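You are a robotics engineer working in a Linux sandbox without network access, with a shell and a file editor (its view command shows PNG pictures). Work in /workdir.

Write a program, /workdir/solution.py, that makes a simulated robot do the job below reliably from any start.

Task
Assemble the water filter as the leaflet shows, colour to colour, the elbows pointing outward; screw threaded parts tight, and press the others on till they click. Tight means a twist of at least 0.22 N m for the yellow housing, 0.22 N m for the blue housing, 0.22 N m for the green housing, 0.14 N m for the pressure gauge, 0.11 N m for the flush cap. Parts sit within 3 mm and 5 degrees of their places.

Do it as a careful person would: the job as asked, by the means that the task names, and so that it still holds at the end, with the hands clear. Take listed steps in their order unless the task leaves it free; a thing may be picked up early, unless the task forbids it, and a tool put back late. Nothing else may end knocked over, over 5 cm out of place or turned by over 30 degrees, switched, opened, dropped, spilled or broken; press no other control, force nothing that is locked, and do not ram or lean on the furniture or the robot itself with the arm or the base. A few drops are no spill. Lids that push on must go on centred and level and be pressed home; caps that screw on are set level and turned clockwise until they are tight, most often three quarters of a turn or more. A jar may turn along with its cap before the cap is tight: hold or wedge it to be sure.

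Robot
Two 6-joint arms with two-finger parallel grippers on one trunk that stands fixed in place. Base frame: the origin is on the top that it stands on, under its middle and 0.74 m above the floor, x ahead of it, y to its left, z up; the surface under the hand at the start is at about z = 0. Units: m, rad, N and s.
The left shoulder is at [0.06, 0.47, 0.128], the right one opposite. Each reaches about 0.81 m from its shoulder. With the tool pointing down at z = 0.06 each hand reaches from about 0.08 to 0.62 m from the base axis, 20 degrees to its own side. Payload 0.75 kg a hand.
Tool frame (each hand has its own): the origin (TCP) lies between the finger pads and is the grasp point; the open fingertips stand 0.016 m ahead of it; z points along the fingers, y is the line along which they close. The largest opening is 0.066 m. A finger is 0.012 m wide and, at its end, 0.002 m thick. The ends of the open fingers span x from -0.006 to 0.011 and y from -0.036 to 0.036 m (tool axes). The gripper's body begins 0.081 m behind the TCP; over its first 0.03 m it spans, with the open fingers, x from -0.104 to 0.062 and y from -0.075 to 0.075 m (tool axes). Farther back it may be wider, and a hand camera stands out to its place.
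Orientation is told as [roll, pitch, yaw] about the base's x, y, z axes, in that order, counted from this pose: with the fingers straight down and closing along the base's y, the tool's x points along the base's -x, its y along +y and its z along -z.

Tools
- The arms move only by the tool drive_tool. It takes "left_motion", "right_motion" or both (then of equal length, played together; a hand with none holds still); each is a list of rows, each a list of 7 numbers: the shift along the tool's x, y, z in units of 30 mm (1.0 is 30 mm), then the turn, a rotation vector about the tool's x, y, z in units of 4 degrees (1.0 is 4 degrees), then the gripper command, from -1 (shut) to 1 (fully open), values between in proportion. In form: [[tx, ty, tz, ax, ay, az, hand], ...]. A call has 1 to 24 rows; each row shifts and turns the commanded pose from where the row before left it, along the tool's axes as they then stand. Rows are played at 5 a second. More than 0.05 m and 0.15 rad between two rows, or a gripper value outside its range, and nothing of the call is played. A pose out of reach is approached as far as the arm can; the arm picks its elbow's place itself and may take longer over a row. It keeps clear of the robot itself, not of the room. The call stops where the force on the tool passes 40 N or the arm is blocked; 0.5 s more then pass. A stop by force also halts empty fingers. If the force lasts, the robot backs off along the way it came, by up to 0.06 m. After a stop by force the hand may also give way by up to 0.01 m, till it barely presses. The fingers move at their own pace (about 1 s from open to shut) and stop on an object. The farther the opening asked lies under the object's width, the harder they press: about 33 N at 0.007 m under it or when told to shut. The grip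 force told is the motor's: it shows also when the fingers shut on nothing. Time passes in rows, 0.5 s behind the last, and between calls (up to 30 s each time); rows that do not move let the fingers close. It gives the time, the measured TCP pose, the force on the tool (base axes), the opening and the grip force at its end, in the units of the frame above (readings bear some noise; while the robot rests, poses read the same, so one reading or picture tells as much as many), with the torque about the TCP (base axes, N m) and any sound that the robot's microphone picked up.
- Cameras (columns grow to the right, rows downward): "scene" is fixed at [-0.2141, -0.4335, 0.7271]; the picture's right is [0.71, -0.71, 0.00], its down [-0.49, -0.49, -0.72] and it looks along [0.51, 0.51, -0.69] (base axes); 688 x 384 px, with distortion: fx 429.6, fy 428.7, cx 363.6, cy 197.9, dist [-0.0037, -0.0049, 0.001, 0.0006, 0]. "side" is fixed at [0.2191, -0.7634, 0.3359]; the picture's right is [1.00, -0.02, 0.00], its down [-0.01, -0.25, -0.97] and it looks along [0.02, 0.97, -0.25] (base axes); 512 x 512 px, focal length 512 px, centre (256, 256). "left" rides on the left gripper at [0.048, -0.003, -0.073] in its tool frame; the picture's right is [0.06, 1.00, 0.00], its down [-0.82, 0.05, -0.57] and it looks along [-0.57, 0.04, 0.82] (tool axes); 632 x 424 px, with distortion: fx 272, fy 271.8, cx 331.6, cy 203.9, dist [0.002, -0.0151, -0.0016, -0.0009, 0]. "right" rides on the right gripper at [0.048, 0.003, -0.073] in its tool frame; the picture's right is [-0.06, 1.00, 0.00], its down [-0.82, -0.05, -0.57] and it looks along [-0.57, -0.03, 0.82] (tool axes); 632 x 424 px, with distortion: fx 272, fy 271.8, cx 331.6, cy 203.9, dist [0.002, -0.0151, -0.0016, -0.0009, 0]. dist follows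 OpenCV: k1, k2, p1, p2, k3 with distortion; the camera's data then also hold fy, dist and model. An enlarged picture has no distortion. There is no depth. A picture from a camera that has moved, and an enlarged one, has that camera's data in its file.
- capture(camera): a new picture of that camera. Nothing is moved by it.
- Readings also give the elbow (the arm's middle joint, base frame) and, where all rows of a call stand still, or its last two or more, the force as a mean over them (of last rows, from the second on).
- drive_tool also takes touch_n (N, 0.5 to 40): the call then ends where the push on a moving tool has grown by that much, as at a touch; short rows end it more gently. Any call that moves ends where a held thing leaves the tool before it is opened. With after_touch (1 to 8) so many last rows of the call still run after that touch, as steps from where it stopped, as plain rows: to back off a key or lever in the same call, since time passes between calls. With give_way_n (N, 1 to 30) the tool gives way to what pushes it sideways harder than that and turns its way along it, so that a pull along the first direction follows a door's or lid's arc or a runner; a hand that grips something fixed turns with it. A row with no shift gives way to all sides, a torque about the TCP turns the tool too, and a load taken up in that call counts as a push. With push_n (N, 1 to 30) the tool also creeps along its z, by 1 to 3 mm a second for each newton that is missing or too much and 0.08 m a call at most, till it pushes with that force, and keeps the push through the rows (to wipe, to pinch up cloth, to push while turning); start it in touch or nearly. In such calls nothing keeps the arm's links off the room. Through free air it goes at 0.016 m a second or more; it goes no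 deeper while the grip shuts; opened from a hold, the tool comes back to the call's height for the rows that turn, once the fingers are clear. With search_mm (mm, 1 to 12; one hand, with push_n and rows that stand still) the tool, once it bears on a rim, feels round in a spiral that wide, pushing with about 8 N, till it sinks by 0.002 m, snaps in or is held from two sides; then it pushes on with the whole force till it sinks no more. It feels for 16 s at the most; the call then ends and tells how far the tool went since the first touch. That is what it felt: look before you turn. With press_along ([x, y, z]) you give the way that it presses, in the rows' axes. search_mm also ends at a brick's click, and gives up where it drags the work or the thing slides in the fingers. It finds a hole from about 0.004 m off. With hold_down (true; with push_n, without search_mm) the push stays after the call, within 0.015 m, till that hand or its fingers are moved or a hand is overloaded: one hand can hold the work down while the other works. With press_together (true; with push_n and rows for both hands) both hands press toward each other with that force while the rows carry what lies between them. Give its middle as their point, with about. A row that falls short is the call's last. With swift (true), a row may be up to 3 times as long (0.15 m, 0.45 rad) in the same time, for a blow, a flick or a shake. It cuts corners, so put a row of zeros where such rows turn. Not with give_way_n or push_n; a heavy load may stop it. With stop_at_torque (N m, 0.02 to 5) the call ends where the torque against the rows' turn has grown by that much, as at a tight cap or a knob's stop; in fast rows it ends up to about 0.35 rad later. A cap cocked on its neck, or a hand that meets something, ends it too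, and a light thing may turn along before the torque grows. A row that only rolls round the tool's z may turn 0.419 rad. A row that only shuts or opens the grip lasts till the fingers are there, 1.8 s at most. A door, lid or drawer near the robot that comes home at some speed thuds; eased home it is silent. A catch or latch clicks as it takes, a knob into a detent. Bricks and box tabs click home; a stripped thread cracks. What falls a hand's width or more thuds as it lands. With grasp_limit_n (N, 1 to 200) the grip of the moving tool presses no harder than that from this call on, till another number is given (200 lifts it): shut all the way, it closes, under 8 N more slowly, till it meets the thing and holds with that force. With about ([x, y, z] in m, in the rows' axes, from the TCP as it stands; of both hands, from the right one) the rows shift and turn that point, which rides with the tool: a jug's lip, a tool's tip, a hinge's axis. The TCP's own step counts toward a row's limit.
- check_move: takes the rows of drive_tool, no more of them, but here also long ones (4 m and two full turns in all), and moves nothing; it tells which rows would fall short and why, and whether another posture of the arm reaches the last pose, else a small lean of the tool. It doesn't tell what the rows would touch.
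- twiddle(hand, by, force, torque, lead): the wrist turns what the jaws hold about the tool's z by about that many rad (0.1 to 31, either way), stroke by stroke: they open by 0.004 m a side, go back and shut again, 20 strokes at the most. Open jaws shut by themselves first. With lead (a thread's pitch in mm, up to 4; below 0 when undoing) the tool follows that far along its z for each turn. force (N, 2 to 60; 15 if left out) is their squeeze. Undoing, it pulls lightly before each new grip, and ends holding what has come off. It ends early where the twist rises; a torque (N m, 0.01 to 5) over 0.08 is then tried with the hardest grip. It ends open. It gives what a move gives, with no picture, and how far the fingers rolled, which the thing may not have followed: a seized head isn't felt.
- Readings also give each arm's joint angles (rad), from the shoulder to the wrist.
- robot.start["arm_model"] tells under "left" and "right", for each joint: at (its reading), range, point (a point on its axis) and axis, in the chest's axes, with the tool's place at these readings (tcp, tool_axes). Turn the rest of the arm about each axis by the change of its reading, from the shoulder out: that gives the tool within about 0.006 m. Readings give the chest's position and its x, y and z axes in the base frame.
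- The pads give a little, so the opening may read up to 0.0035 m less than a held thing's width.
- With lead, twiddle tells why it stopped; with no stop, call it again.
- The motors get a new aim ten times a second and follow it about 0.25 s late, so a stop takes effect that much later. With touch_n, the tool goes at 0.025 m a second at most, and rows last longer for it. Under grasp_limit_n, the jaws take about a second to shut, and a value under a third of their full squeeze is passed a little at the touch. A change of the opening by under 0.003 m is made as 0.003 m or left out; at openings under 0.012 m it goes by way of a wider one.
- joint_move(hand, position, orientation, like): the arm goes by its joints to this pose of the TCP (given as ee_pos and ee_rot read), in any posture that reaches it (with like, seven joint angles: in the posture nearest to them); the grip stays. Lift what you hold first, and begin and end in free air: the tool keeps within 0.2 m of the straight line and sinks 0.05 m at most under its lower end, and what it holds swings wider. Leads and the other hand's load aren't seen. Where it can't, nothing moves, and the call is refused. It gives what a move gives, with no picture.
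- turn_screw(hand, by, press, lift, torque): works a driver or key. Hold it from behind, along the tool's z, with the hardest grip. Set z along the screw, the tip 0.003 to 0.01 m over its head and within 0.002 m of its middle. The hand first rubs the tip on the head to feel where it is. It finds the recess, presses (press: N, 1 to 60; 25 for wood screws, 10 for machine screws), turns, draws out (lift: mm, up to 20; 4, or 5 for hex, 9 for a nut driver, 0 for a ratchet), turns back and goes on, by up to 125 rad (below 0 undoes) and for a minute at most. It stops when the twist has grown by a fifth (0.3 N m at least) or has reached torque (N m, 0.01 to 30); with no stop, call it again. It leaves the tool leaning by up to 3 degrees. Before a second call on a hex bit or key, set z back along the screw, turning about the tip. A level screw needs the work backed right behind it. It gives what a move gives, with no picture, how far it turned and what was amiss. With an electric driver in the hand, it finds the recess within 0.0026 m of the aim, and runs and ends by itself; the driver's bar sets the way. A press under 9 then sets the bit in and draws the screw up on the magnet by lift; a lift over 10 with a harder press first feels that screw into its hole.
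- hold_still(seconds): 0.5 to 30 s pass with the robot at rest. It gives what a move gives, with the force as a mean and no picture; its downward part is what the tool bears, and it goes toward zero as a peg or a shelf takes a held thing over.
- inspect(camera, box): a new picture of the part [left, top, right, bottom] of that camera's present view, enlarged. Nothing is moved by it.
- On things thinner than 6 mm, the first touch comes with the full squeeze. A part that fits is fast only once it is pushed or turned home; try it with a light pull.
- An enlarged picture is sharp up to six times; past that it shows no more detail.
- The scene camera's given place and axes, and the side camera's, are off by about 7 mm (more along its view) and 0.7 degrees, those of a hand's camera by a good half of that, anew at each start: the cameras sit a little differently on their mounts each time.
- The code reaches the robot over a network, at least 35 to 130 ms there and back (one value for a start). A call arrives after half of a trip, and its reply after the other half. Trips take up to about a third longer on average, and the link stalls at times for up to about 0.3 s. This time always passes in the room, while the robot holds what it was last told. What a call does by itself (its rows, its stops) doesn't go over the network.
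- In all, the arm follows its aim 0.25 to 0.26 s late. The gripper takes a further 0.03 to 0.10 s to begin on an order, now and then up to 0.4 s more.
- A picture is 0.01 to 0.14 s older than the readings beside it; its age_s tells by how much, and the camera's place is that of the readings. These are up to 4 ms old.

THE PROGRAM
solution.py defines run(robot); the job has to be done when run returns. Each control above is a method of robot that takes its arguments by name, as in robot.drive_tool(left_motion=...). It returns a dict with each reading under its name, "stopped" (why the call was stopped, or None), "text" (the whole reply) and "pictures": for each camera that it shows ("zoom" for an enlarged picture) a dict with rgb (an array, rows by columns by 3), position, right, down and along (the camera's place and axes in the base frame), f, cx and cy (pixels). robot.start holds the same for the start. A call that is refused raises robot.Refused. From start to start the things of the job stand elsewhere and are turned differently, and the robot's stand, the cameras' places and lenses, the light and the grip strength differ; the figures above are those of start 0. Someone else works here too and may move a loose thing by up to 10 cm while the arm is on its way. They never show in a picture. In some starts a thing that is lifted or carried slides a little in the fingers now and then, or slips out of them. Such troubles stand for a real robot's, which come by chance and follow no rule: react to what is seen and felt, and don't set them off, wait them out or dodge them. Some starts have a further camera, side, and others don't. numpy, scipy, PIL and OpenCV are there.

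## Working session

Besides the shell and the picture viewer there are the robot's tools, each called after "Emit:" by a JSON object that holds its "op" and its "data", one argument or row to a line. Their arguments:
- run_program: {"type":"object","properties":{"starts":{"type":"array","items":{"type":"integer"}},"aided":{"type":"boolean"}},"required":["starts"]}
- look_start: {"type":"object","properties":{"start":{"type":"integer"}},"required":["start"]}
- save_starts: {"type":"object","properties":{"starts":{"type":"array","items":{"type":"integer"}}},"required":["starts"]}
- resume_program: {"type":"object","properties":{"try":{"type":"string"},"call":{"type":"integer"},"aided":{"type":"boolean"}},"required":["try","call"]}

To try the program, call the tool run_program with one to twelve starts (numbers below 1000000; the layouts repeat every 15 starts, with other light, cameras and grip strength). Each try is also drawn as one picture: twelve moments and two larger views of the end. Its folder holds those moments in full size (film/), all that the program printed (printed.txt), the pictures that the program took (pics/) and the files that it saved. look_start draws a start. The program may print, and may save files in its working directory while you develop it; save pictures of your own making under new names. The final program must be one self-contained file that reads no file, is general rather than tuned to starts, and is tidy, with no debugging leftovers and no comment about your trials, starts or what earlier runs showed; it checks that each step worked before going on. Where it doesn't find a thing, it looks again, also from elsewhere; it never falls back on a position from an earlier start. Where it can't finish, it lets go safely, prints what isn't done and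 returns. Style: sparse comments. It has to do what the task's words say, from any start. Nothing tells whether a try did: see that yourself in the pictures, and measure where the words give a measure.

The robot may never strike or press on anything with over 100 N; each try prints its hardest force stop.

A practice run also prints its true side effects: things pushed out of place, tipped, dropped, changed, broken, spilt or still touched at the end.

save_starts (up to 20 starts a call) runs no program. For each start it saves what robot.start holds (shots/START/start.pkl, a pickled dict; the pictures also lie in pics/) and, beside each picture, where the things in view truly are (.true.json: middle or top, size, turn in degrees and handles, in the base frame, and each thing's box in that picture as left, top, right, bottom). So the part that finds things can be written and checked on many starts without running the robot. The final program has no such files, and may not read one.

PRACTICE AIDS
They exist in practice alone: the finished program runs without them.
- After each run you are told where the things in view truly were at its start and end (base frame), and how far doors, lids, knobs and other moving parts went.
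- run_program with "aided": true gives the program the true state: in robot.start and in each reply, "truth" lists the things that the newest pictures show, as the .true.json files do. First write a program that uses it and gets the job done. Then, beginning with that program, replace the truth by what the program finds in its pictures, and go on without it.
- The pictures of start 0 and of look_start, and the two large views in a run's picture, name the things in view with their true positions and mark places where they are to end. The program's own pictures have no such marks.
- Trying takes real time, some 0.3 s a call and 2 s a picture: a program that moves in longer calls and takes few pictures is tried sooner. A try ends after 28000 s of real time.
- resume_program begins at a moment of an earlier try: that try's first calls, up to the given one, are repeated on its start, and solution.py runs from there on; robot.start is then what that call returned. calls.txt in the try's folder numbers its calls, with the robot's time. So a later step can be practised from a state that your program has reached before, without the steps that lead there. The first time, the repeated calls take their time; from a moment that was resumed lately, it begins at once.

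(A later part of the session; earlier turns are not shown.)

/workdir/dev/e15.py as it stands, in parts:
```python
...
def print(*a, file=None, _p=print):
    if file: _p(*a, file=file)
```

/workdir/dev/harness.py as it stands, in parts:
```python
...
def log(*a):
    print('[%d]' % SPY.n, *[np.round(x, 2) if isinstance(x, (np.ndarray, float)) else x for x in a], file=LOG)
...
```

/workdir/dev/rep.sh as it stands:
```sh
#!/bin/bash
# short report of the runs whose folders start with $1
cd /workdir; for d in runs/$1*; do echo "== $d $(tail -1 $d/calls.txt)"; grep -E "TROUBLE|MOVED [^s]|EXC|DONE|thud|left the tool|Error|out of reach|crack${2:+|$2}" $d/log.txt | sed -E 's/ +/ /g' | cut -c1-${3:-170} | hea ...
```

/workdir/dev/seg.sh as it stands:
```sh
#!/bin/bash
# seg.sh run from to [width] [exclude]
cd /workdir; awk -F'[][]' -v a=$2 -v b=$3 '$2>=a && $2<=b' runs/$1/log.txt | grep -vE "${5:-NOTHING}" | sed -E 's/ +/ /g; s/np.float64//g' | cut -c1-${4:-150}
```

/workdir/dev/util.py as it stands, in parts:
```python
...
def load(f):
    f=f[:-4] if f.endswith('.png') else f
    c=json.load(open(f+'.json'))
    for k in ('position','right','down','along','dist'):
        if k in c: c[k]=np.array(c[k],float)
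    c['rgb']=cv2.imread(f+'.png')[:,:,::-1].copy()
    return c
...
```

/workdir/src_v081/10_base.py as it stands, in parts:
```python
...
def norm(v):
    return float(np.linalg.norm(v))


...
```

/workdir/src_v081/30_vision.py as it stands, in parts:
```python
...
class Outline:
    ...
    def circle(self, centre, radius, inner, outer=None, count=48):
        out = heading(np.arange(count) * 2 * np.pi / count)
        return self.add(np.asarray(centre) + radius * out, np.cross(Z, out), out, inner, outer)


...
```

Emit:
{"op": "run_program", "data": {
  "starts": [60,64,66,73,74,75,76,77,78,79,80,81],
  "aided": true
}}

```text
start 60: the program ran to its end; ended at 1405 s after 954 calls; force stops 0; side effects: none; picture: runs/083_start60/film.png
truly, at the start (base frame, m): seal ring middle [0.322, 0.096, 0.029], turned -92.0 degrees; seal ring middle [0.318, 0.008, 0.029], turned -92.0 degrees; seal ring middle [0.315, -0.08, 0.029], turned -92.0 degrees; yellow cartridge middle [0.307, 0.317, 0.05], turned -81.0 degrees; yellow housing middle [0.441, -0.24, 0.063], turned -72.0 degrees; vent cap middle [0.102, -0.147, 0.009], turned -88.0 degrees; blue cartridge middle [0.285, 0.393, 0.05], turned -59.0 degrees; blue housing middle [0.333, -0.197, 0.063], turned -58.0 degrees; vent cap middle [0.169, -0.155, 0.009], turned -122.0 degrees; green cartridge middle [0.348, 0.255, 0.05], turned -99.0 degrees; green housing middle [0.239, -0.239, 0.063], turned -88.0 degrees; vent cap middle [0.109, -0.245, 0.009], turned -108.0 degrees; orange elbow middle [0.29, 0.249, 0.019], turned -155.0 degrees; teal elbow middle [0.128, 0.314, 0.019], turned 6.0 degrees; tap grip middle [0.189, 0.277, 0.015], turned -37.0 degrees; pressure gauge middle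 [0.04, 0.329, 0.016], turned -70.0 degrees
truly, at the end (base frame, m): seal ring middle [0.212, 0.133, 0.038], turned -155.0 degrees; seal ring middle [0.211, 0.04, 0.038], turned -169.0 degrees; seal ring middle [0.21, -0.051, 0.038], turned -21.0 degrees; yellow cartridge middle [0.212, 0.132, 0.086], turned -111.0 degrees; yellow housing middle [0.212, 0.132, 0.103], turned -44.0 degrees; vent cap middle [0.211, 0.04, 0.165], turned -104.0 degrees; blue cartridge middle [0.211, 0.04, 0.086], turned -120.0 degrees; blue housing middle [0.211, 0.04, 0.103], turned 120.0 degrees; vent cap middle [0.212, 0.132, 0.165], turned -137.0 degrees; green cartridge middle [0.211, -0.052, 0.086], turned -131.0 degrees; green housing middle [0.211, -0.052, 0.103], turned 73.0 degrees; vent cap middle [0.211, -0.052, 0.165], turned -110.0 degrees; orange elbow middle [0.14, 0.171, 0.055], turned -89.0 degrees; teal elbow middle [0.138, -0.089, 0.055], turned -92.0 degrees; tap grip middle [0.14, 0.103, 0.051], turned 89.0 degrees; pressure gauge middle [0.139, 0.041, 0.052], turned -117.0 degrees
The filter is assembled.

start 64: the program ran to its end; ended at 1593 s after 960 calls; force stops 0; side effects: none; picture: runs/083_start64/film.png
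truly, at the start (base frame, m): seal ring middle [0.445, 0.124, 0.029], turned -93.0 degrees; seal ring middle [0.44, 0.036, 0.029], turned -93.0 degrees; seal ring middle [0.436, -0.052, 0.029], turned -93.0 degrees; yellow cartridge middle [0.516, 0.308, 0.05], turned -56.0 degrees; yellow housing middle [0.413, -0.29, 0.063], turned -59.0 degrees; vent cap middle [0.178, -0.155, 0.009], turned -88.0 degrees; blue cartridge middle [0.382, 0.419, 0.05], turned -112.0 degrees; blue housing middle [0.435, -0.158, 0.063], turned -64.0 degrees; vent cap middle [0.207, -0.216, 0.009], turned -75.0 degrees; green cartridge middle [0.403, 0.246, 0.05], turned -118.0 degrees; green housing middle [0.311, -0.192, 0.063], turned -85.0 degrees; vent cap middle [0.149, -0.273, 0.009], turned -57.0 degrees; orange elbow middle [0.337, 0.238, 0.019], turned 174.0 degrees; teal elbow middle [0.273, 0.341, 0.019], turned -7.0 degrees; tap grip middle [0.209, 0.29, 0.015], turned 27.0 degrees; pressure gauge middle [0.144, 0.337, 0.016], turned -117.0 degrees
truly, at the end (base frame, m): seal ring middle [0.313, 0.133, 0.038], turned -138.0 degrees; seal ring middle [0.312, 0.041, 0.038], turned -153.0 degrees; seal ring middle [0.311, -0.051, 0.038], turned -32.0 degrees; yellow cartridge middle [0.312, 0.133, 0.086], turned -86.0 degrees; yellow housing middle [0.312, 0.133, 0.103], turned 173.0 degrees; vent cap middle [0.312, 0.133, 0.164], turned -72.0 degrees; blue cartridge middle [0.312, 0.041, 0.086], turned -158.0 degrees; blue housing middle [0.312, 0.041, 0.103], turned 147.0 degrees; vent cap middle [0.312, 0.041, 0.165], turned -76.0 degrees; green cartridge middle [0.312, -0.051, 0.086], turned -177.0 degrees; green housing middle [0.312, -0.051, 0.103], turned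 79.0 degrees; vent cap middle [0.312, -0.051, 0.165], turned -58.0 degrees; orange elbow middle [0.24, 0.171, 0.055], turned -90.0 degrees; teal elbow middle [0.239, -0.089, 0.055], turned -90.0 degrees; tap grip middle [0.24, 0.103, 0.051], turned 91.0 degrees; pressure gauge middle [0.24, 0.041, 0.052], turned 128.0 degrees
The filter is assembled.

start 66: the program ran to its end; ended at 1595 s after 1077 calls; force stops 0; side effects: none; picture: runs/083_start66/film.png
truly, at the start (base frame, m): seal ring middle [0.422, 0.154, 0.029], turned -77.0 degrees; seal ring middle [0.442, 0.068, 0.029], turned -77.0 degrees; seal ring middle [0.461, -0.018, 0.029], turned -77.0 degrees; yellow cartridge middle [0.403, 0.361, 0.05], turned -109.0 degrees; yellow housing middle [0.545, -0.158, 0.063], turned -74.0 degrees; vent cap middle [0.154, -0.083, 0.009], turned -65.0 degrees; blue cartridge middle [0.264, 0.342, 0.05], turned -124.0 degrees; blue housing middle [0.454, -0.214, 0.063], turned -113.0 degrees; vent cap middle [0.368, -0.246, 0.009], turned -98.0 degrees; green cartridge middle [0.484, 0.233, 0.05], turned -83.0 degrees; green housing middle [0.337, -0.183, 0.063], turned -62.0 degrees; vent cap middle [0.24, -0.167, 0.009], turned -70.0 degrees; orange elbow middle [0.307, 0.28, 0.019], turned -157.0 degrees; teal elbow middle [0.413, 0.257, 0.019], turned 25.0 degrees; tap grip middle [0.16, 0.16, 0.015], turned 11.0 degrees; pressure gauge middle [0.131, 0.238, 0.016], turned -120.0 degrees
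truly, at the end (base frame, m): seal ring middle [0.311, 0.133, 0.038], turned -140.0 degrees; seal ring middle [0.311, 0.04, 0.038], turned -156.0 degrees; seal ring middle [0.311, -0.051, 0.038], turned -27.0 degrees; yellow cartridge middle [0.312, 0.132, 0.086], turned -156.0 degrees; yellow housing middle [0.312, 0.132, 0.103], turned 157.0 degrees; vent cap middle [0.312, 0.132, 0.165], turned -49.0 degrees; blue cartridge middle [0.312, 0.04, 0.086], turned -155.0 degrees; blue housing middle [0.312, 0.04, 0.103], turned 112.0 degrees; vent cap middle [0.311, -0.052, 0.165], turned -68.0 degrees; green cartridge middle [0.311, -0.052, 0.086], turned -158.0 degrees; green housing middle [0.311, -0.052, 0.103], turned 102.0 degrees; vent cap middle [0.312, 0.04, 0.165], turned -70.0 degrees; orange elbow middle [0.24, 0.17, 0.055], turned -90.0 degrees; teal elbow middle [0.239, -0.09, 0.055], turned -90.0 degrees; tap grip middle [0.24, 0.102, 0.051], turned 90.0 degrees; pressure gauge middle [0.24, 0.04, 0.052], turned -3.0 degrees
The filter is assembled.

start 73: the program ran to its end; ended at 1573 s after 931 calls; force stops 0; side effects: none; picture: runs/083_start73/film.png
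truly, at the start (base frame, m): seal ring middle [0.421, 0.099, 0.029], turned -82.0 degrees; seal ring middle [0.434, 0.012, 0.029], turned -82.0 degrees; seal ring middle [0.446, -0.075, 0.029], turned -82.0 degrees; yellow cartridge middle [0.333, 0.393, 0.05], turned -97.0 degrees; yellow housing middle [0.548, -0.145, 0.063], turned -52.0 degrees; vent cap middle [0.138, -0.09, 0.009], turned -77.0 degrees; blue cartridge middle [0.261, 0.336, 0.05], turned -122.0 degrees; blue housing middle [0.42, -0.178, 0.063], turned -98.0 degrees; vent cap middle [0.146, -0.15, 0.009], turned -59.0 degrees; green cartridge middle [0.401, 0.24, 0.05], turned -76.0 degrees; green housing middle [0.332, -0.225, 0.063], turned -98.0 degrees; vent cap middle [0.318, -0.16, 0.009], turned -101.0 degrees; orange elbow middle [0.415, 0.172, 0.019], turned -161.0 degrees; teal elbow middle [0.398, 0.335, 0.019], turned 6.0 degrees; tap grip middle [0.161, 0.165, 0.015], turned 12.0 degrees; pressure gauge middle [0.124, 0.26, 0.016], turned -73.0 degrees
truly, at the end (base frame, m): seal ring middle [0.311, 0.133, 0.038], turned -132.0 degrees; seal ring middle [0.312, 0.041, 0.038], turned -153.0 degrees; seal ring middle [0.311, -0.051, 0.038], turned -37.0 degrees; yellow cartridge middle [0.312, 0.132, 0.086], turned -157.0 degrees; yellow housing middle [0.312, 0.132, 0.103], turned -177.0 degrees; vent cap middle [0.312, 0.132, 0.165], turned -47.0 degrees; blue cartridge middle [0.312, 0.04, 0.086], turned -152.0 degrees; blue housing middle [0.312, 0.04, 0.103], turned 127.0 degrees; vent cap middle [0.311, -0.052, 0.165], turned -75.0 degrees; green cartridge middle [0.311, -0.052, 0.086], turned -135.0 degrees; green housing middle [0.311, -0.052, 0.103], turned 66.0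 degrees; vent cap middle [0.312, 0.04, 0.165], turned -86.0 degrees; orange elbow middle [0.24, 0.171, 0.055], turned -90.0 degrees; teal elbow middle [0.239, -0.089, 0.055], turned -90.0 degrees; tap grip middle [0.24, 0.103, 0.051], turned 90.0 degrees; pressure gauge middle [0.24, 0.041, 0.052], turned 43.0 degrees
The filter is assembled.

start 74: the program ran to its end; ended at 1628 s after 985 calls; force stops 0; side effects: none; picture: runs/083_start74/film.png
truly, at the start (base frame, m): seal ring middle [0.419, 0.086, 0.029], turned -90.0 degrees; seal ring middle [0.42, -0.002, 0.029], turned -90.0 degrees; seal ring middle [0.42, -0.09, 0.029], turned -90.0 degrees; yellow cartridge middle [0.377, 0.339, 0.05], turned -108.0 degrees; yellow housing middle [0.512, -0.228, 0.063], turned -119.0 degrees; vent cap middle [0.141, -0.097, 0.009], turned -60.0 degrees; blue cartridge middle [0.425, 0.394, 0.05], turned -87.0 degrees; blue housing middle [0.424, -0.222, 0.063], turned -87.0 degrees; vent cap middle [0.195, -0.162, 0.009], turned -107.0 degrees; green cartridge middle [0.385, 0.244, 0.05], turned -113.0 degrees; green housing middle [0.338, -0.213, 0.063], turned -110.0 degrees; vent cap middle [0.139, -0.183, 0.009], turned -110.0 degrees; orange elbow middle [0.295, 0.265, 0.019], turned 170.0 degrees; teal elbow middle [0.447, 0.26, 0.019], turned -8.0 degrees; tap grip middle [0.125, 0.131, 0.015], turned -15.0 degrees; pressure gauge middle [0.219, 0.32, 0.016], turned -112.0 degrees
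truly, at the end (base frame, m): seal ring middle [0.312, 0.132, 0.038], turned -140.0 degrees; seal ring middle [0.312, 0.039, 0.038], turned -28.0 degrees; seal ring middle [0.311, -0.052, 0.038], turned -34.0 degrees; yellow cartridge middle [0.312, 0.132, 0.087], turned 161.0 degrees; yellow housing middle [0.312, 0.132, 0.103], turned 121.0 degrees; vent cap middle [0.312, 0.132, 0.165], turned -31.0 degrees; blue cartridge middle [0.312, 0.04, 0.086], turned -134.0 degrees; blue housing middle [0.312, 0.04, 0.103], turned 153.0 degrees; vent cap middle [0.312, 0.04, 0.165], turned -107.0 degrees; green cartridge middle [0.311, -0.052, 0.086], turned -174.0 degrees; green housing middle [0.311, -0.052, 0.103], turned 56.0 degrees; vent cap middle [0.311, -0.052, 0.165], turned -127.0 degrees; orange elbow middle [0.24, 0.17, 0.055], turned -90.0 degrees; teal elbow middle [0.239, -0.09, 0.055], turned -91.0 degrees; tap grip middle [0.24, 0.102, 0.051], turned 91.0 degrees; pressure gauge middle [0.24, 0.04, 0.052], turned -25.0 degrees
The filter is assembled.

start 75: the program ran to its end; ended at 1509 s after 987 calls; force stops 0; side effects: none; picture: runs/083_start75/film.png
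truly, at the start (base frame, m): seal ring middle [0.322, 0.096, 0.029], turned -92.0 degrees; seal ring middle [0.318, 0.008, 0.029], turned -92.0 degrees; seal ring middle [0.315, -0.08, 0.029], turned -92.0 degrees; yellow cartridge middle [0.307, 0.317, 0.05], turned -81.0 degrees; yellow housing middle [0.441, -0.24, 0.063], turned -72.0 degrees; vent cap middle [0.102, -0.147, 0.009], turned -88.0 degrees; blue cartridge middle [0.285, 0.393, 0.05], turned -59.0 degrees; blue housing middle [0.333, -0.197, 0.063], turned -58.0 degrees; vent cap middle [0.169, -0.155, 0.009], turned -122.0 degrees; green cartridge middle [0.348, 0.255, 0.05], turned -99.0 degrees; green housing middle [0.239, -0.239, 0.063], turned -88.0 degrees; vent cap middle [0.109, -0.245, 0.009], turned -108.0 degrees; orange elbow middle [0.29, 0.249, 0.019], turned -155.0 degrees; teal elbow middle [0.128, 0.314, 0.019], turned 6.0 degrees; tap grip middle [0.189, 0.277, 0.015], turned -37.0 degrees; pressure gauge middle [0.04, 0.329, 0.016], turned -70.0 degrees
truly, at the end (base frame, m): seal ring middle [0.213, 0.132, 0.038], turned -156.0 degrees; seal ring middle [0.212, 0.04, 0.038], turned -170.0 degrees; seal ring middle [0.212, -0.052, 0.038], turned -20.0 degrees; yellow cartridge middle [0.212, 0.132, 0.087], turned -96.0 degrees; yellow housing middle [0.212, 0.132, 0.103], turned -2.0 degrees; vent cap middle [0.212, 0.04, 0.165], turned -104.0 degrees; blue cartridge middle [0.212, 0.04, 0.086], turned -120.0 degrees; blue housing middle [0.212, 0.04, 0.103], turned 120.0 degrees; vent cap middle [0.212, 0.132, 0.165], turned -137.0 degrees; green cartridge middle [0.212, -0.052, 0.086], turned -130.0 degrees; green housing middle [0.212, -0.052, 0.103], turned 72.0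 degrees; vent cap middle [0.212, -0.052, 0.165], turned -110.0 degrees; orange elbow middle [0.14, 0.17, 0.055], turned -89.0 degrees; teal elbow middle [0.139, -0.09, 0.055], turned -91.0 degrees; tap grip middle [0.14, 0.102, 0.051], turned 91.0 degrees; pressure gauge middle [0.14, 0.04, 0.052], turned -116.0 degrees
The filter is assembled.

start 76: the program ran to its end; ended at 1821 s after 1174 calls; force stops 0; side effects: none; picture: runs/083_start76/film.png
truly, at the start (base frame, m): seal ring middle [0.421, 0.106, 0.029], turned -91.0 degrees; seal ring middle [0.42, 0.018, 0.029], turned -91.0 degrees; seal ring middle [0.418, -0.07, 0.029], turned -91.0 degrees; yellow cartridge middle [0.438, 0.328, 0.05], turned -97.0 degrees; yellow housing middle [0.426, -0.273, 0.063], turned -107.0 degrees; vent cap middle [0.155, -0.08, 0.009], turned -75.0 degrees; blue cartridge middle [0.344, 0.391, 0.05], turned -95.0 degrees; blue housing middle [0.437, -0.164, 0.063], turned -84.0 degrees; vent cap middle [0.148, -0.19, 0.009], turned -118.0 degrees; green cartridge middle [0.448, 0.265, 0.05], turned -92.0 degrees; green housing middle [0.318, -0.204, 0.063], turned -99.0 degrees; vent cap middle [0.189, -0.236, 0.009], turned -116.0 degrees; orange elbow middle [0.354, 0.271, 0.019], turned 154.0 degrees; teal elbow middle [0.318, 0.33, 0.019], turned -18.0 degrees; tap grip middle [0.153, 0.207, 0.015], turned -31.0 degrees; pressure gauge middle [0.202, 0.346, 0.016], turned -88.0 degrees
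truly, at the end (base frame, m): seal ring middle [0.313, 0.133, 0.038], turned -141.0 degrees; seal ring middle [0.312, 0.041, 0.038], turned -153.0 degrees; seal ring middle [0.311, -0.051, 0.038], turned -34.0 degrees; yellow cartridge middle [0.312, 0.132, 0.086], turned -81.0 degrees; yellow housing middle [0.312, 0.132, 0.103], turned 128.0 degrees; vent cap middle [0.312, 0.132, 0.165], turned -60.0 degrees; blue cartridge middle [0.312, 0.04, 0.087], turned -140.0 degrees; blue housing middle [0.312, 0.04, 0.103], turned 129.0 degrees; vent cap middle [0.312, 0.04, 0.165], turned -134.0 degrees; green cartridge middle [0.311, -0.052, 0.086], turned -166.0 degrees; green housing middle [0.311, -0.052, 0.103], turned 64.0 degrees; vent cap middle [0.311, -0.052, 0.165], turned -116.0 degrees; orange elbow middle [0.24, 0.171, 0.055], turned -89.0 degrees; teal elbow middle [0.238, -0.089, 0.055], turned -93.0 degrees; tap grip middle [0.24, 0.103, 0.051], turned 90.0 degrees; pressure gauge middle [0.24, 0.041, 0.052], turned 30.0 degrees
teal elbow: the hand was stopped
The filter is assembled.

start 77: the program did not end by itself; ended at 126 s after 88 calls; force stops 0; side effects: none; picture: runs/083_start77/film.png
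truly, at the start (base frame, m): seal ring middle [0.428, 0.116, 0.029], turned -91.0 degrees; seal ring middle [0.426, 0.028, 0.029], turned -91.0 degrees; seal ring middle [0.425, -0.06, 0.029], turned -91.0 degrees; yellow cartridge middle [0.397, 0.316, 0.05], turned -78.0 degrees; yellow housing middle [0.453, -0.302, 0.063], turned -56.0 degrees; vent cap middle [0.216, -0.155, 0.009], turned -74.0 degrees; blue cartridge middle [0.488, 0.315, 0.05], turned -90.0 degrees; blue housing middle [0.408, -0.178, 0.063], turned -106.0 degrees; vent cap middle [0.164, -0.188, 0.009], turned -54.0 degrees; green cartridge middle [0.471, 0.259, 0.05], turned -76.0 degrees; green housing middle [0.31, -0.196, 0.063], turned -79.0 degrees; vent cap middle [0.295, -0.311, 0.009], turned -70.0 degrees; orange elbow middle [0.406, 0.228, 0.019], turned 157.0 degrees; teal elbow middle [0.312, 0.316, 0.019], turned 3.0 degrees; tap grip middle [0.228, 0.239, 0.015], turned -12.0 degrees; pressure gauge middle [0.146, 0.249, 0.016], turned -79.0 degrees
truly, at the end (base frame, m): seal ring middle [0.428, 0.116, 0.029], turned -91.0 degrees; seal ring middle [0.426, 0.028, 0.029], turned -91.0 degrees; seal ring middle [0.425, -0.06, 0.029], turned -91.0 degrees; yellow cartridge middle [0.397, 0.316, 0.05], turned -78.0 degrees; yellow housing middle [0.453, -0.302, 0.063], turned -56.0 degrees; vent cap middle [0.216, -0.155, 0.009], turned -74.0 degrees; blue cartridge middle [0.488, 0.315, 0.05], turned -90.0 degrees; blue housing middle [0.408, -0.178, 0.063], turned -106.0 degrees; vent cap middle [0.164, -0.188, 0.009], turned -54.0 degrees; green cartridge middle [0.471, 0.259, 0.05], turned -76.0 degrees; green housing middle [0.31, -0.196, 0.063], turned -79.0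 degrees; vent cap middle [0.295, -0.311, 0.009], turned -70.0 degrees; orange elbow middle [0.406, 0.228, 0.019], turned 157.0 degrees; teal elbow middle [0.312, 0.316, 0.019], turned 3.0 degrees; tap grip middle [0.228, 0.239, 0.015], turned -12.0 degrees; pressure gauge middle [0.146, 0.249, 0.016], turned -79.0 degrees

start 78: the program ran to its end; ended at 1526 s after 968 calls; force stops 0; side effects: none; picture: runs/083_start78/film.png
truly, at the start (base frame, m): seal ring middle [0.407, 0.071, 0.029], turned -89.0 degrees; seal ring middle [0.409, -0.017, 0.029], turned -89.0 degrees; seal ring middle [0.41, -0.105, 0.029], turned -89.0 degrees; yellow cartridge middle [0.378, 0.265, 0.05], turned -91.0 degrees; yellow housing middle [0.448, -0.307, 0.063], turned -109.0 degrees; vent cap middle [0.196, -0.171, 0.009], turned -98.0 degrees; blue cartridge middle [0.511, 0.38, 0.05], turned -69.0 degrees; blue housing middle [0.409, -0.188, 0.063], turned -98.0 degrees; vent cap middle [0.153, -0.207, 0.009], turned -81.0 degrees; green cartridge middle [0.411, 0.198, 0.05], turned -87.0 degrees; green housing middle [0.309, -0.214, 0.063], turned -106.0 degrees; vent cap middle [0.15, -0.283, 0.009], turned -118.0 degrees; orange elbow middle [0.418, 0.143, 0.019], turned 178.0 degrees; teal elbow middle [0.313, 0.256, 0.019], turned -33.0 degrees; tap grip middle [0.227, 0.265, 0.015], turned 19.0 degrees; pressure gauge middle [0.158, 0.226, 0.016], turned -91.0 degrees
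truly, at the end (base frame, m): seal ring middle [0.312, 0.133, 0.038], turned -140.0 degrees; seal ring middle [0.311, 0.041, 0.038], turned -26.0 degrees; seal ring middle [0.312, -0.052, 0.038], turned -27.0 degrees; yellow cartridge middle [0.312, 0.133, 0.086], turned -118.0 degrees; yellow housing middle [0.312, 0.133, 0.103], turned 137.0 degrees; vent cap middle [0.312, 0.133, 0.165], turned -68.0 degrees; blue cartridge middle [0.312, 0.041, 0.086], turned -113.0 degrees; blue housing middle [0.312, 0.041, 0.103], turned 113.0 degrees; vent cap middle [0.312, 0.041, 0.165], turned -96.0 degrees; green cartridge middle [0.312, -0.051, 0.086], turned -132.0 degrees; green housing middle [0.312, -0.051, 0.103], turned 58.0 degrees; vent cap middle [0.312, -0.051, 0.165], turned -109.0 degrees; orange elbow middle [0.24, 0.171, 0.055], turned -89.0 degrees; teal elbow middle [0.239, -0.089, 0.055], turned -92.0 degrees; tap grip middle [0.24, 0.103, 0.051], turned 91.0 degrees; pressure gauge middle [0.24, 0.041, 0.052], turned 25.0 degrees
The filter is assembled.

start 79: the program ran to its end; ended at 1592 s after 981 calls; force stops 0; side effects: none; picture: runs/083_start79/film.png
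truly, at the start (base frame, m): seal ring middle [0.445, 0.124, 0.029], turned -93.0 degrees; seal ring middle [0.44, 0.036, 0.029], turned -93.0 degrees; seal ring middle [0.436, -0.052, 0.029], turned -93.0 degrees; yellow cartridge middle [0.516, 0.308, 0.05], turned -56.0 degrees; yellow housing middle [0.413, -0.29, 0.063], turned -59.0 degrees; vent cap middle [0.178, -0.155, 0.009], turned -88.0 degrees; blue cartridge middle [0.382, 0.419, 0.05], turned -112.0 degrees; blue housing middle [0.435, -0.158, 0.063], turned -64.0 degrees; vent cap middle [0.207, -0.216, 0.009], turned -75.0 degrees; green cartridge middle [0.403, 0.246, 0.05], turned -118.0 degrees; green housing middle [0.311, -0.192, 0.063], turned -85.0 degrees; vent cap middle [0.149, -0.273, 0.009], turned -57.0 degrees; orange elbow middle [0.337, 0.238, 0.019], turned 174.0 degrees; teal elbow middle [0.273, 0.341, 0.019], turned -7.0 degrees; tap grip middle [0.209, 0.29, 0.015], turned 27.0 degrees; pressure gauge middle [0.144, 0.337, 0.016], turned -117.0 degrees
truly, at the end (base frame, m): seal ring middle [0.311, 0.131, 0.038], turned -140.0 degrees; seal ring middle [0.311, 0.04, 0.038], turned -152.0 degrees; seal ring middle [0.31, -0.052, 0.038], turned -30.0 degrees; yellow cartridge middle [0.312, 0.132, 0.086], turned -86.0 degrees; yellow housing middle [0.312, 0.132, 0.103], turned 155.0 degrees; vent cap middle [0.312, 0.132, 0.165], turned -74.0 degrees; blue cartridge middle [0.311, 0.04, 0.086], turned -158.0 degrees; blue housing middle [0.311, 0.04, 0.103], turned 147.0 degrees; vent cap middle [0.311, 0.04, 0.165], turned -74.0 degrees; green cartridge middle [0.311, -0.052, 0.086], turned -176.0 degrees; green housing middle [0.311, -0.052, 0.103], turned 79.0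 degrees; vent cap middle [0.311, -0.052, 0.165], turned -57.0 degrees; orange elbow middle [0.24, 0.17, 0.055], turned -89.0 degrees; teal elbow middle [0.239, -0.09, 0.055], turned -90.0 degrees; tap grip middle [0.24, 0.102, 0.051], turned 88.0 degrees; pressure gauge middle [0.239, 0.04, 0.052], turned 126.0 degrees
The filter is assembled.

start 80: the program ran to its end; ended at 2393 s after 1299 calls; force stops 0; side effects: none; picture: runs/083_start80/film.png
truly, at the start (base frame, m): seal ring middle [0.415, 0.117, 0.029], turned -88.0 degrees; seal ring middle [0.417, 0.029, 0.029], turned -88.0 degrees; seal ring middle [0.42, -0.059, 0.029], turned -88.0 degrees; yellow cartridge middle [0.425, 0.337, 0.05], turned -86.0 degrees; yellow housing middle [0.499, -0.182, 0.063], turned -95.0 degrees; vent cap middle [0.139, -0.113, 0.009], turned -117.0 degrees; blue cartridge middle [0.31, 0.397, 0.05], turned -74.0 degrees; blue housing middle [0.41, -0.219, 0.063], turned -107.0 degrees; vent cap middle [0.324, -0.239, 0.009], turned -59.0 degrees; green cartridge middle [0.421, 0.244, 0.05], turned -66.0 degrees; green housing middle [0.313, -0.175, 0.063], turned -112.0 degrees; vent cap middle [0.181, -0.253, 0.009], turned -55.0 degrees; orange elbow middle [0.316, 0.299, 0.019], turned -176.0 degrees; teal elbow middle [0.199, 0.328, 0.019], turned 18.0 degrees; tap grip middle [0.344, 0.241, 0.015], turned 7.0 degrees; pressure gauge middle [0.158, 0.221, 0.016], turned -63.0 degrees
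truly, at the end (base frame, m): seal ring middle [0.312, 0.133, 0.038], turned -140.0 degrees; seal ring middle [0.312, 0.041, 0.038], turned -154.0 degrees; seal ring middle [0.313, -0.052, 0.038], turned -25.0 degrees; yellow cartridge middle [0.312, 0.132, 0.086], turned -130.0 degrees; yellow housing middle [0.312, 0.132, 0.103], turned 130.0 degrees; vent cap middle [0.312, 0.132, 0.165], turned -87.0 degrees; blue cartridge middle [0.312, 0.04, 0.086], turned -117.0 degrees; blue housing middle [0.312, 0.04, 0.103], turned 118.0 degrees; vent cap middle [0.312, 0.04, 0.165], turned -45.0 degrees; green cartridge middle [0.312, -0.052, 0.087], turned -126.0 degrees; green housing middle [0.312, -0.052, 0.103], turned 53.0 degrees; vent cap middle [0.312, -0.052, 0.165], turned -55.0 degrees; orange elbow middle [0.316, 0.299, 0.019], turned -176.0 degrees; teal elbow middle [0.199, 0.328, 0.019], turned 18.0 degrees; tap grip middle [0.344, 0.241, 0.015], turned 7.0 degrees; pressure gauge middle [0.164, 0.285, 0.018], turned 145.0 degrees
pressure gauge: the hand was stopped
pressure gauge: it found no way there; nothing moved
pressure gauge: it found no way there; nothing moved
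pressure gauge: it found no way there; nothing moved
pressure gauge: it found no way there; nothing moved
pressure gauge: it found no way there; nothing moved
Not done: pressure gauge, tap grip, orange elbow, teal elbow

start 81: the program ran to its end; ended at 1753 s after 1173 calls; force stops 1, the hardest at 40 N; side effects: none; picture: runs/083_start81/film.png
truly, at the start (base frame, m): seal ring middle [0.422, 0.154, 0.029], turned -77.0 degrees; seal ring middle [0.442, 0.068, 0.029], turned -77.0 degrees; seal ring middle [0.461, -0.018, 0.029], turned -77.0 degrees; yellow cartridge middle [0.403, 0.361, 0.05], turned -109.0 degrees; yellow housing middle [0.545, -0.158, 0.063], turned -74.0 degrees; vent cap middle [0.154, -0.083, 0.009], turned -65.0 degrees; blue cartridge middle [0.264, 0.342, 0.05], turned -124.0 degrees; blue housing middle [0.454, -0.214, 0.063], turned -113.0 degrees; vent cap middle [0.368, -0.246, 0.009], turned -98.0 degrees; green cartridge middle [0.484, 0.233, 0.05], turned -83.0 degrees; green housing middle [0.337, -0.183, 0.063], turned -62.0 degrees; vent cap middle [0.24, -0.167, 0.009], turned -70.0 degrees; orange elbow middle [0.307, 0.28, 0.019], turned -157.0 degrees; teal elbow middle [0.413, 0.257, 0.019], turned 25.0 degrees; tap grip middle [0.16, 0.16, 0.015], turned 11.0 degrees; pressure gauge middle [0.131, 0.238, 0.016], turned -120.0 degrees
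truly, at the end (base frame, m): seal ring middle [0.312, 0.132, 0.038], turned -138.0 degrees; seal ring middle [0.312, 0.04, 0.038], turned -154.0 degrees; seal ring middle [0.312, -0.052, 0.038], turned -24.0 degrees; yellow cartridge middle [0.312, 0.132, 0.086], turned -154.0 degrees; yellow housing middle [0.312, 0.132, 0.103], turned 152.0 degrees; vent cap middle [0.312, 0.132, 0.165], turned -48.0 degrees; blue cartridge middle [0.312, 0.04, 0.086], turned -155.0 degrees; blue housing middle [0.312, 0.04, 0.103], turned 112.0 degrees; vent cap middle [0.311, -0.052, 0.165], turned -67.0 degrees; green cartridge middle [0.311, -0.052, 0.086], turned -158.0 degrees; green housing middle [0.311, -0.052, 0.103], turned 102.0 degrees; vent cap middle [0.312, 0.04, 0.165], turned -53.0 degrees; orange elbow middle [0.24, 0.17, 0.055], turned -88.0 degrees; teal elbow middle [0.239, -0.09, 0.055], turned -91.0 degrees; tap grip middle [0.24, 0.102, 0.051], turned 89.0 degrees; pressure gauge middle [0.24, 0.04, 0.052], turned -3.0 degrees
vent cap on the blue housing: it does not click
flush cap: it is not where it was
The filter is assembled.
```

```bash
cd /workdir; ls -la runs/083_start77 | head -20; cat runs/083_start77/printed.txt | tail -20; tail -5 runs/083_start77/log.txt | cut -c1-200; tail -3 runs/083_start77/calls.txt; free -g; nproc; df -h /workdir | tail -1
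```

```text
total 1696
drwxr-xr-x   4 agent agent    4096 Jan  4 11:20 .
drwxr-xr-x 179 agent agent    4096 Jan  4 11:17 ..
-rw-r--r--   1 agent agent    1742 Jan  1  1970 calls.txt
drwxr-xr-x   2 agent agent    4096 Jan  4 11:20 film
-rw-r--r--   1 agent agent 1605038 Jan  1  1970 film.png
-rw-r--r--   1 agent agent     826 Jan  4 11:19 log.txt
drwxr-xr-x   2 agent agent    4096 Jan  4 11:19 pics
-rw-r--r--   1 agent agent       0 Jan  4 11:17 printed.txt
-rw-r--r--   1 agent agent  104570 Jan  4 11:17 solution.py
[88] found vent cap 0.6 [ 162. -190.    0.]
[88] found vent cap 0.59 [ 212. -156.    0.]
[88] found flush cap 0.92 [210. 438.   0.]
[88] found pressure gauge 0.92 [144. 250.   0.]
[88] found tap grip 0.77 [226. 238.   0.]
86 122.7 s capture
87 125.9 s drive_tool
88 126.0 s capture
               total        used        free      shared  buff/cache   available
Mem:               3           0           2           0           0           3
Swap:              0           0           0
2
/dev/vda        252G   32G   50G  39% /
```

```bash
cd /workdir && dev/rep.sh 083 "" 200 8
```

```text
== runs/083_start60 954 1404.8 s drive_tool
[952] DONE 17
== runs/083_start64 960 1593.2 s drive_tool
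[959] DONE 17
== runs/083_start66 1077 1594.9 s drive_tool
[1075] DONE 17
== runs/083_start73 931 1573.3 s drive_tool
[930] DONE 17
== runs/083_start74 985 1628.1 s drive_tool
[984] DONE 17
== runs/083_start75 987 1509.4 s drive_tool
[986] DONE 17
== runs/083_start76 1174 1820.8 s drive_tool
[937] MOVED teal elbow [0.155, -0.024, 0.01] 95 by 62.98 hand 122.73
[937] drive_tool stopped in row 6 (right hand): the held thing left the tool; the commanded pose is now the measured one stopped in row 6 (right hand): the held thing left the tool; the commanded pose
[939] TROUBLE teal elbow the hand was stopped [([0.155, -0.024, 0.01], 52.0, 95)]
[1172] DONE 17
== runs/083_start77 88 126.0 s capture
== runs/083_start78 968 1525.6 s drive_tool
[967] DONE 17
== runs/083_start79 981 1592.3 s drive_tool
[980] DONE 17
== runs/083_start80 1294 2393.0 s drive_tool
[679] MOVED pressure gauge [0.162, 0.287, 0.018] 66 by 68.34 hand 154.11
[679] drive_tool stopped in row 7 (left hand): the held thing left the tool; the commanded pose is now the measured one stopped in row 7 (left hand): the held thing left the tool; the commanded pose i
[681] TROUBLE pressure gauge the hand was stopped [([0.164, 0.285, 0.018], 145.0, 65)]
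[740] drive_tool left hand out of reach, approached as far as the arm can: row 2 (row 2: the arm would meet the robot's body; short by 0.004 m and 0.017 rad)
[763] drive_tool right hand out of reach, approached as far as the arm can: row 1 (row 1: the arm would meet the robot's body; short by 0.007 m and 0.035 rad)
[765] drive_tool right hand out of reach, approached as far as the arm can: row 1 (row 1: the arm would meet the robot's body; short by 0.009 m and 0.052 rad)
[767] drive_tool right hand out of reach, approached as far as the arm can: row 1 (row 1: the arm would meet the robot's body; short by 0.009 m and 0.035 rad)
[770] drive_tool right hand out of reach, approached as far as the arm can: row 1 (row 1: the arm would meet the robot's body; short by 0.005 m and 0.105 rad)
== runs/083_start81 1173 1752.6 s drive_tool
[529] TROUBLE vent cap on the blue housing it does not click [([0.312, 0.04, 0.166], -56.0, 0)]
[688] TROUBLE flush cap it is not where it was []
[742] drive_tool left hand out of reach, approached as far as the arm can: row 23 (row 23: the arm would meet the robot's body; short by 0.005 m and 0.105 rad)
[744] drive_tool left hand out of reach, approached as far as the arm can: row 1 (row 1: the arm would meet the robot's body; short by 0.005 m and 0.07 rad)
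[746] drive_tool left hand out of reach, approached as far as the arm can: row 1 (row 1: the arm would meet the robot's body; short by 0.005 m and 0.052 rad)
[748] drive_tool left hand out of reach, approached as far as the arm can: row 1 (row 1: the arm would meet the robot's body; short by 0.005 m and 0.052 rad)
[1172] DONE 17
```

```bash
cd /workdir && dev/seg.sh 083_start80 737 737 100 | grep stray; dev/seg.sh 083_start80 796 806 330; python3 - <<'E'
import json,glob,numpy as np,cv2
out=[]
for f in sorted(glob.glob('/workdir/runs/083_start80/pics/*.json'))[:70]:
    c=json.load(open(f)); c=c.get('camera',c) if isinstance(c.get('camera'),dict) else c
    if 'position' in c and c['position'][0]<0.02 and c['position'][2]<0.5 and abs(c['position'][1])<.4:
        im=cv2.imread(f[:-4]+'png'); R=np.array([c[k] for k in('right','down','along')]); s=np.sign(c['position'][1])
        for z,col in ((0,(0,255,0)),(0.07,(255,0,255))):
            for x in np.arange(-.2,.11,.05):
                for y in np.arange(.2,.56,.05):
                    d=R@(np.array([x,y*s,z])-c['position'])
                    if d[2]>.02: cv2.circle(im,(int(c['cx']+c['f']*d[0]/d[2]),int(c['cy']+c['f']*d[1]/d[2])),3 if abs(x)<1e-6 or abs(y-.4)<1e-6 else 1,col,-1)
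        out.append(im); print(f,c['position'])
cv2.imwrite('/workdir/pics/rear.png',np.hstack(out[:2]))
E
python3 - <<'E'
import glob,re,numpy as np
T=[];F=[]
for f in sorted(glob.glob('/workdir/runs/0[78]*/log.txt')):
    name=None
    for l in open(f):
        if ' stray ' in l: name=re.search(r'stray (.*?) -?[0-9]',l).group(1)
        m=re.search(r'study (\[.*?\]) \[(.*?)\] \S+ (\[.*\])',l)
        if m and name:
            fits=eval(m.group(1)); p=np.array(m.group(2).split(),float)/1000; tr=eval(m.group(3))
            if not tr: continue
            w=fits[len(fits)//2 if 'ring' in name else 1]; w=w[1]*(w[0]>=25)
            d=min(np.linalg.norm(p-t[0]) for t in tr)
            (T if d<0.015 else F).append((w,name,round(d*1000),f.split('/')[-2]))
print(len(T),sorted(T)[:14]); print(len(F),sorted(F)[-12:])
E
```

```text
[737] stray pressure gauge 0.74 [160. 292. 0.]
[737] stray pressure gauge 0.54 [ -44. -396. 0.]
[737] stray pressure gauge 0.5 [322. 186. 36.04]
[737] stray pressure gauge 0.49 [-46. 390. 0.]
[737] stray pressure gauge 0.48 [296. 22. 156.04]
[737] stray pressure gauge 0.39 [324. 94. 36.04]
[737] stray pressure gauge 0.36 [326. -92. 36.04]
[737] stray pressure gauge 0.32 [296. -24. 156.04]
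[803] drive_tool left hand out of reach, approached as far as the arm can: row 2 (row 2: the arm would meet the robot's body; short by 0.004 m and 0.017 rad)
[805] drive_tool left hand out of reach, approached as far as the arm can: row 1 (row 1: the arm would meet the robot's body; short by 0.005 m and 0.035 rad)
[805] TROUBLE pressure gauge it found no way there; nothing moved [([0.164, 0.285, 0.018], 145.0, 65)]
/workdir/runs/083_start80/pics/074_left.json [-0.014, 0.3243, 0.3249]
/workdir/runs/083_start80/pics/1032_left.json [-0.0237, 0.3231, 0.3246]
/workdir/runs/083_start80/pics/103_right.json [0.006, -0.3231, 0.3287]
/workdir/runs/083_start80/pics/1057_right.json [-0.0011, -0.3203, 0.3261]
118 [(0.0, 'pressure gauge', 5, '070_start35'), (0.0, 'pressure gauge', 6, '070_start35'), (0.23, 'pressure gauge', 12, '078_start38'), (0.28, 'pressure gauge', 14, '078_start36'), (0.29, 'pressure gauge', 15, '078_start36'), (0.29, 'seal ring', 3, '071_start30'), (0.31, 'pressure gauge', 14, '078_start36'), (0.35, 'pressure gauge', 15, '078_start36'), (0.37, 'pressure gauge', 15, '078_start36'), (0.4, 'blue cartridge', 3, '071_start33'), (0.43, 'blue cartridge', 3, '071_start33'), (0.44, 'pressure gauge', 1, '078_start31'), (0.45, 'yellow housing', 10, '080_start53'), (0.46, 'blue cartridge', 3, '071_start33')]
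468 [(0.42, 'pressure gauge', 365, '077_start38'), (0.43, 'pressure gauge', 1048, '081_start60'), (0.45, 'pressure gauge', 399, '077_start31'), (0.46, 'pressure gauge', 171, '078_start36'), (0.46, 'pressure gauge', 172, '078_start36'), (0.46, 'pressure gauge', 182, '078_start36'), (0.47, 'pressure gauge', 395, '077_start31'), (0.48, 'pressure gauge', 15, '078_start36'), (0.5, 'pressure gauge', 364, '077_start38'), (0.5, 'pressure gauge', 401, '077_start31'), (0.51, 'pressure gauge', 232, '077_start36'), (0.53, 'pressure gauge', 231, '077_start36')]
```

View /workdir/pics/rear.png

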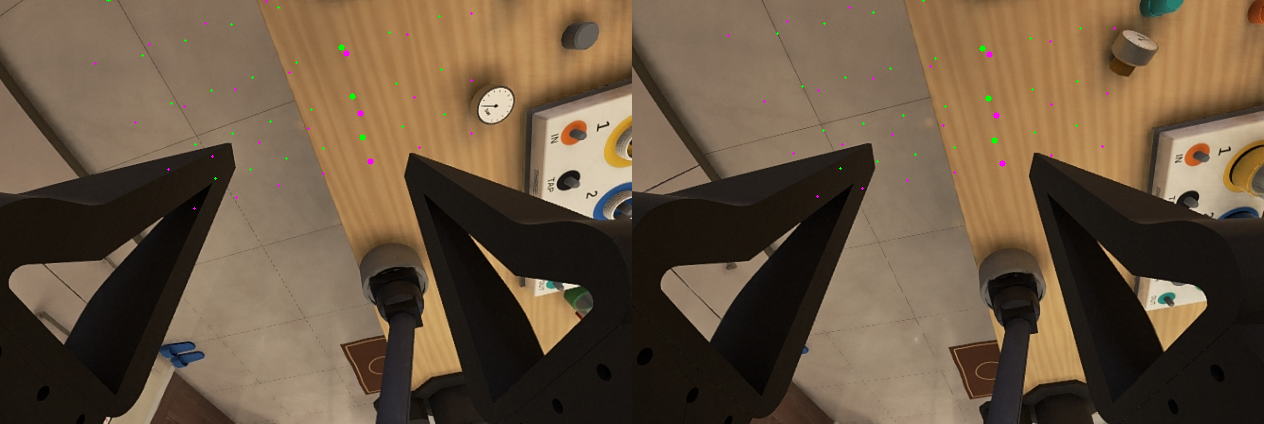

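```bash
cd /workdir && dev/seg.sh 083_start81 505 530 190 "lower|in hand| fix "; dev/seg.sh 083_start81 585 640 170 "lower|in hand| fix |found [^v]"; dev/seg.sh 083_start81 738 790 150 "lower|in hand| fix |found"| head -24
```

```text
[505] probe [0.09 0.05 2.59] [ 5.35 10.58 7.19] [([0.312, 0.039, 0.168], -69.0, 4)]
[506] push 4 0.0 0 [ 0.27 0.17 -1.16] [-2.01 -4.95 1.09] False [([0.312, 0.039, 0.166], -69.0, 3)]
[507] push 9 0.0 0 [ 0.21 0.13 -1.47] [ 0.07 -1.98 7.62] False [([0.312, 0.039, 0.166], -69.0, 3)]
[508] push 14 0.0 0 [ 0.06 0.01 -1.67] [ 3.9 5.12 15.48] False [([0.312, 0.039, 0.166], -69.0, 3)]
[509] push 19 0.0 0 [-0.42 -0.73 -3.16] [ 3.7 5.24 18.67] False [([0.312, 0.039, 0.165], -67.0, 5)]
[510] push 24 0.0 0 [-1.16 -1.7 -5.09] [ 2.55 2.33 20.01] False [([0.312, 0.04, 0.167], -53.0, 3)]
[511] push 28 0.0 0 [-1.11 -1.64 -5.06] [ 5.43 7.29 25.17] False [([0.312, 0.04, 0.167], -53.0, 3)]
[515] seated [0. 0.32 1.53 0. 0. 0. ] 72 1.0 [([0.311, 0.04, 0.166], -54.0, 0)]
[519] push 4 0.0 0 [0.27 0.82 1.7 ] [ 0. -0.52 6.25] False [([0.312, 0.04, 0.166], -55.0, 1)]
[520] push 8 0.0 0 [-0.53 -0.01 1.01] [-1.06 -2.65 11.24] False [([0.311, 0.039, 0.166], -55.0, 6)]
[521] push 12 0.0 0 [-0.61 -0.47 0.71] [-0.84 -2.76 14.47] False [([0.311, 0.039, 0.166], -55.0, 7)]
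[522] push 16 0.0 0 [-0.47 -0.63 0.35] [ 1.6 2.24 19.25] False [([0.311, 0.039, 0.165], -55.0, 7)]
[523] push 20 0.0 0 [-0.3 -0.78 0.34] [-2.4 -7.05 18.53] False [([0.311, 0.039, 0.165], -55.0, 7)]
[524] drive_tool stopped in row 3 (right hand): the force on the tool passed its limit at 40 N (the readings are from after the stop); the commanded pose is now the measured one stopped in r
[529] TROUBLE vent cap on the blue housing it does not click [([0.312, 0.04, 0.166], -56.0, 0)]
[585] see [-0.3 -0.16 0.06 0. -0. 0. ] 63 0.88
[587] see [-0.12 -0.1 0.08 0. -0. 0. ] 63 0.88
[587] at grip [-0.09 -0.79 -0.69]
[588] shut 17.0 [-0.76 0. 0.61 0. 0.06 0. ]
[597] touch [0.16 0.12 6.93] [ 7.8 -12.5 2.8] [([0.312, 0.04, 0.172], -57.0, 1)]
[598] probe [0.09 0.44 0.99] [ 1.46 -4.08 10.23] [([0.312, 0.04, 0.166], -57.0, 0)]
[599] push 4 0.0 0 [ 0.1 0.66 -0.99] [-4.21 5.68 4.24] False [([0.312, 0.04, 0.166], -58.0, 0)]
[600] push 9 0.0 0 [ 0.17 0.64 -1.07] [ 2.44 -5.32 16.21] False [([0.312, 0.04, 0.166], -57.0, 0)]
[601] push 14 0.0 0 [ 0.3 0.7 -1.22] [ 2.18 -5.7 20.05] False [([0.312, 0.04, 0.166], -58.0, 0)]
[602] push 19 0.0 0 [ 0.26 0.88 -1.39] [-0.42 -1.55 21.06] False [([0.312, 0.04, 0.166], -57.0, 1)]
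[603] drive_tool heard: snap
[603] push 24 0.0 0 [-0.52 2.2 -8.24] [-0.58 -2. 22.85] True [([0.312, 0.04, 0.165], -53.0, 0)]
[607] seated [ 0.08 0.11 0.03 0. -0. -0. ] 65 0.9 [([0.312, 0.04, 0.165], -53.0, 0)]
[607] END vent cap on the blue housing [([0.312, 0.04, 0.165], -53.0, 0)]
[607] saved
[607] STEP vent cap on the green housing
[607] direct 0.0 [((0.0), 'right', 0), ((0.2), 'right', 0.15), ((0.78), 'right', 0.3), ((0.78), 'left', 0.3)]
[607] plan 0.0 2.0 right 0 0.0 [312.77 -49.57 155.64] 0.0
[610] see [-0.83 0.93 0.21 -0. -0. 0. ] 72 1.0
[612] see [-0.16 0.18 -0.07 0. -0. 0. ] 67 0.93
[614] at grip [ 0.33 -0.51 -0.93]
[615] shut 16.8 [-0.4 0. 0.13 0. 1.3 -0. ]
[625] touch [-0.34 0.14 7.6 ] [ 8.3 12. 3.6] [([0.311, -0.052, 0.173], -68.0, 0)]
[626] probe [-0.53 -0.02 0.93] [ 5.74 9.34 10.54] [([0.311, -0.053, 0.166], -68.0, 0)]
[627] push 4 0.0 0 [-0.55 -0.06 -0.98] [-1.08 -3.27 3.05] False [([0.311, -0.053, 0.166], -68.0, 0)]
[628] push 9 0.0 0 [-0.57 -0.05 -1.07] [2.25 2.3 9.67] False [([0.311, -0.053, 0.166], -68.0, 0)]
[629] push 14 0.0 0 [-0.6 -0.07 -1.23] [ 1.24 -0.21 15.23] False [([0.311, -0.053, 0.166], -68.0, 1)]
[630] drive_tool heard: snap
[630] push 19 0.0 0 [ 0.02 -0.15 -2.01] [ 1.75 1.39 19.95] True [([0.312, -0.052, 0.165], -68.0, 1)]
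[634] seated [ 0.07 0.01 0.67 0. -0. -0. ] 72 1.0 [([0.312, -0.052, 0.165], -68.0, 0)]
[634] END vent cap on the green housing [([0.312, -0.052, 0.165], -68.0, 0)]
[634] saved
[634] STEP flush cap
[738] manifold [-0.04 -0.28 -0.01 -0. -0. -2.14] 11 [ -2.44 1.57 0.36 0. 0. -40. ]
[738] stray flush cap 0.95 [184. 350. 0.]
[738] stray flush cap 0.34 [326. 22. 155.64]
[738] stray flush cap 0.33 [238. 106. 35.64]
[738] stray flush cap 0.32 [210. 106. 0.]
[738] stray flush cap 0.31 [ -56. -400. 0.]
[742] drive_tool left hand out of reach, approached as far as the arm can: row 23 (row 23: the arm would meet the robot's body; short by 0.005 m and 0
[744] drive_tool left hand out of reach, approached as far as the arm can: row 1 (row 1: the arm would meet the robot's body; short by 0.005 m and 0.0
[746] drive_tool left hand out of reach, approached as far as the arm can: row 1 (row 1: the arm would meet the robot's body; short by 0.005 m and 0.0
[748] drive_tool left hand out of reach, approached as far as the arm can: row 1 (row 1: the arm would meet the robot's body; short by 0.005 m and 0.0
[760] study [(101, 1.0), (100, 1.0), (96, 1.0), (90, 0.94)] [184.33 349.03 11.11] 0.0 []
[760] saved
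[760] STEP flush cap
[778] direct 3.52 [(2.82, 'left', 0.3), (2.82, 'right', 0.3), (2.82, 'left', 0.45), (2.82, 'right', 0.45)]
[778] plan 3.52 2.0 left 0.3 0.0 [240.66 -19.82 35.64] 0.0
[780] see [-0.13 0.43 -0.61 0. 0. -0. ] 84 0.88
[782] see [-0.15 0.07 -0.38 0. 0. 0. ] 89 0.91
[782] at grip [1.01 0.15 0.79]
[783] shut 24.6 [ 0.8 0. -1.19 0. 7.25 -0. ]
```

```bash
cd /workdir && cat > dev/st4.py <<'E'
import glob,re,sys,collections
D=collections.defaultdict(list)
for pre in sys.argv[1:]:
  for f in sorted(glob.glob('/workdir/runs/%s_*/log.txt'%pre)):
    cur=None
    for l in open(f):
        if ' STEP ' in l: name=l.split('STEP ')[1].strip(); cur=[]; side='?'
        if cur is None: continue
        if ' plan ' in l: side=l.split()[4][0]
        if ' push ' in l: cur.append(int(l.split()[2]))
        if (' END ' in l or 'TROUBLE' in l) and cur:
            k='vent' if name.startswith('vent') else name.split()[-1]
            fb=cur.count(4)>1
            D[k].append(('%s%d%s'%('F'*fb,cur[-1],'!'*('TROUBLE' in l)),f.split('/')[-2].replace('_start','/')+side+(name.split()[-2][0] if k=='vent' else name[0]))); cur=[]
for k,v in D.items():
    print(k,sorted(collections.Counter(a for a,_ in v).items()),[a+':'+b for a,b in v if 'F' in a or '!' in a])
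E
python3 dev/st4.py 066 071 079 080 081 083
```

```text
cartridge [('14', 82), ('19', 66), ('24', 1), ('30', 1), ('9', 3)] []
vent [('14', 70), ('19', 50), ('24', 14), ('9', 15), ('F20!', 1), ('F32!', 1)] ['F32!:081/66rb', 'F20!:083/81rb']
grip [('12', 25), ('16', 8), ('20', 2), ('4', 1), ('8', 12)] []
elbow [('12', 60), ('16', 11), ('4', 1), ('8', 22)] []
```

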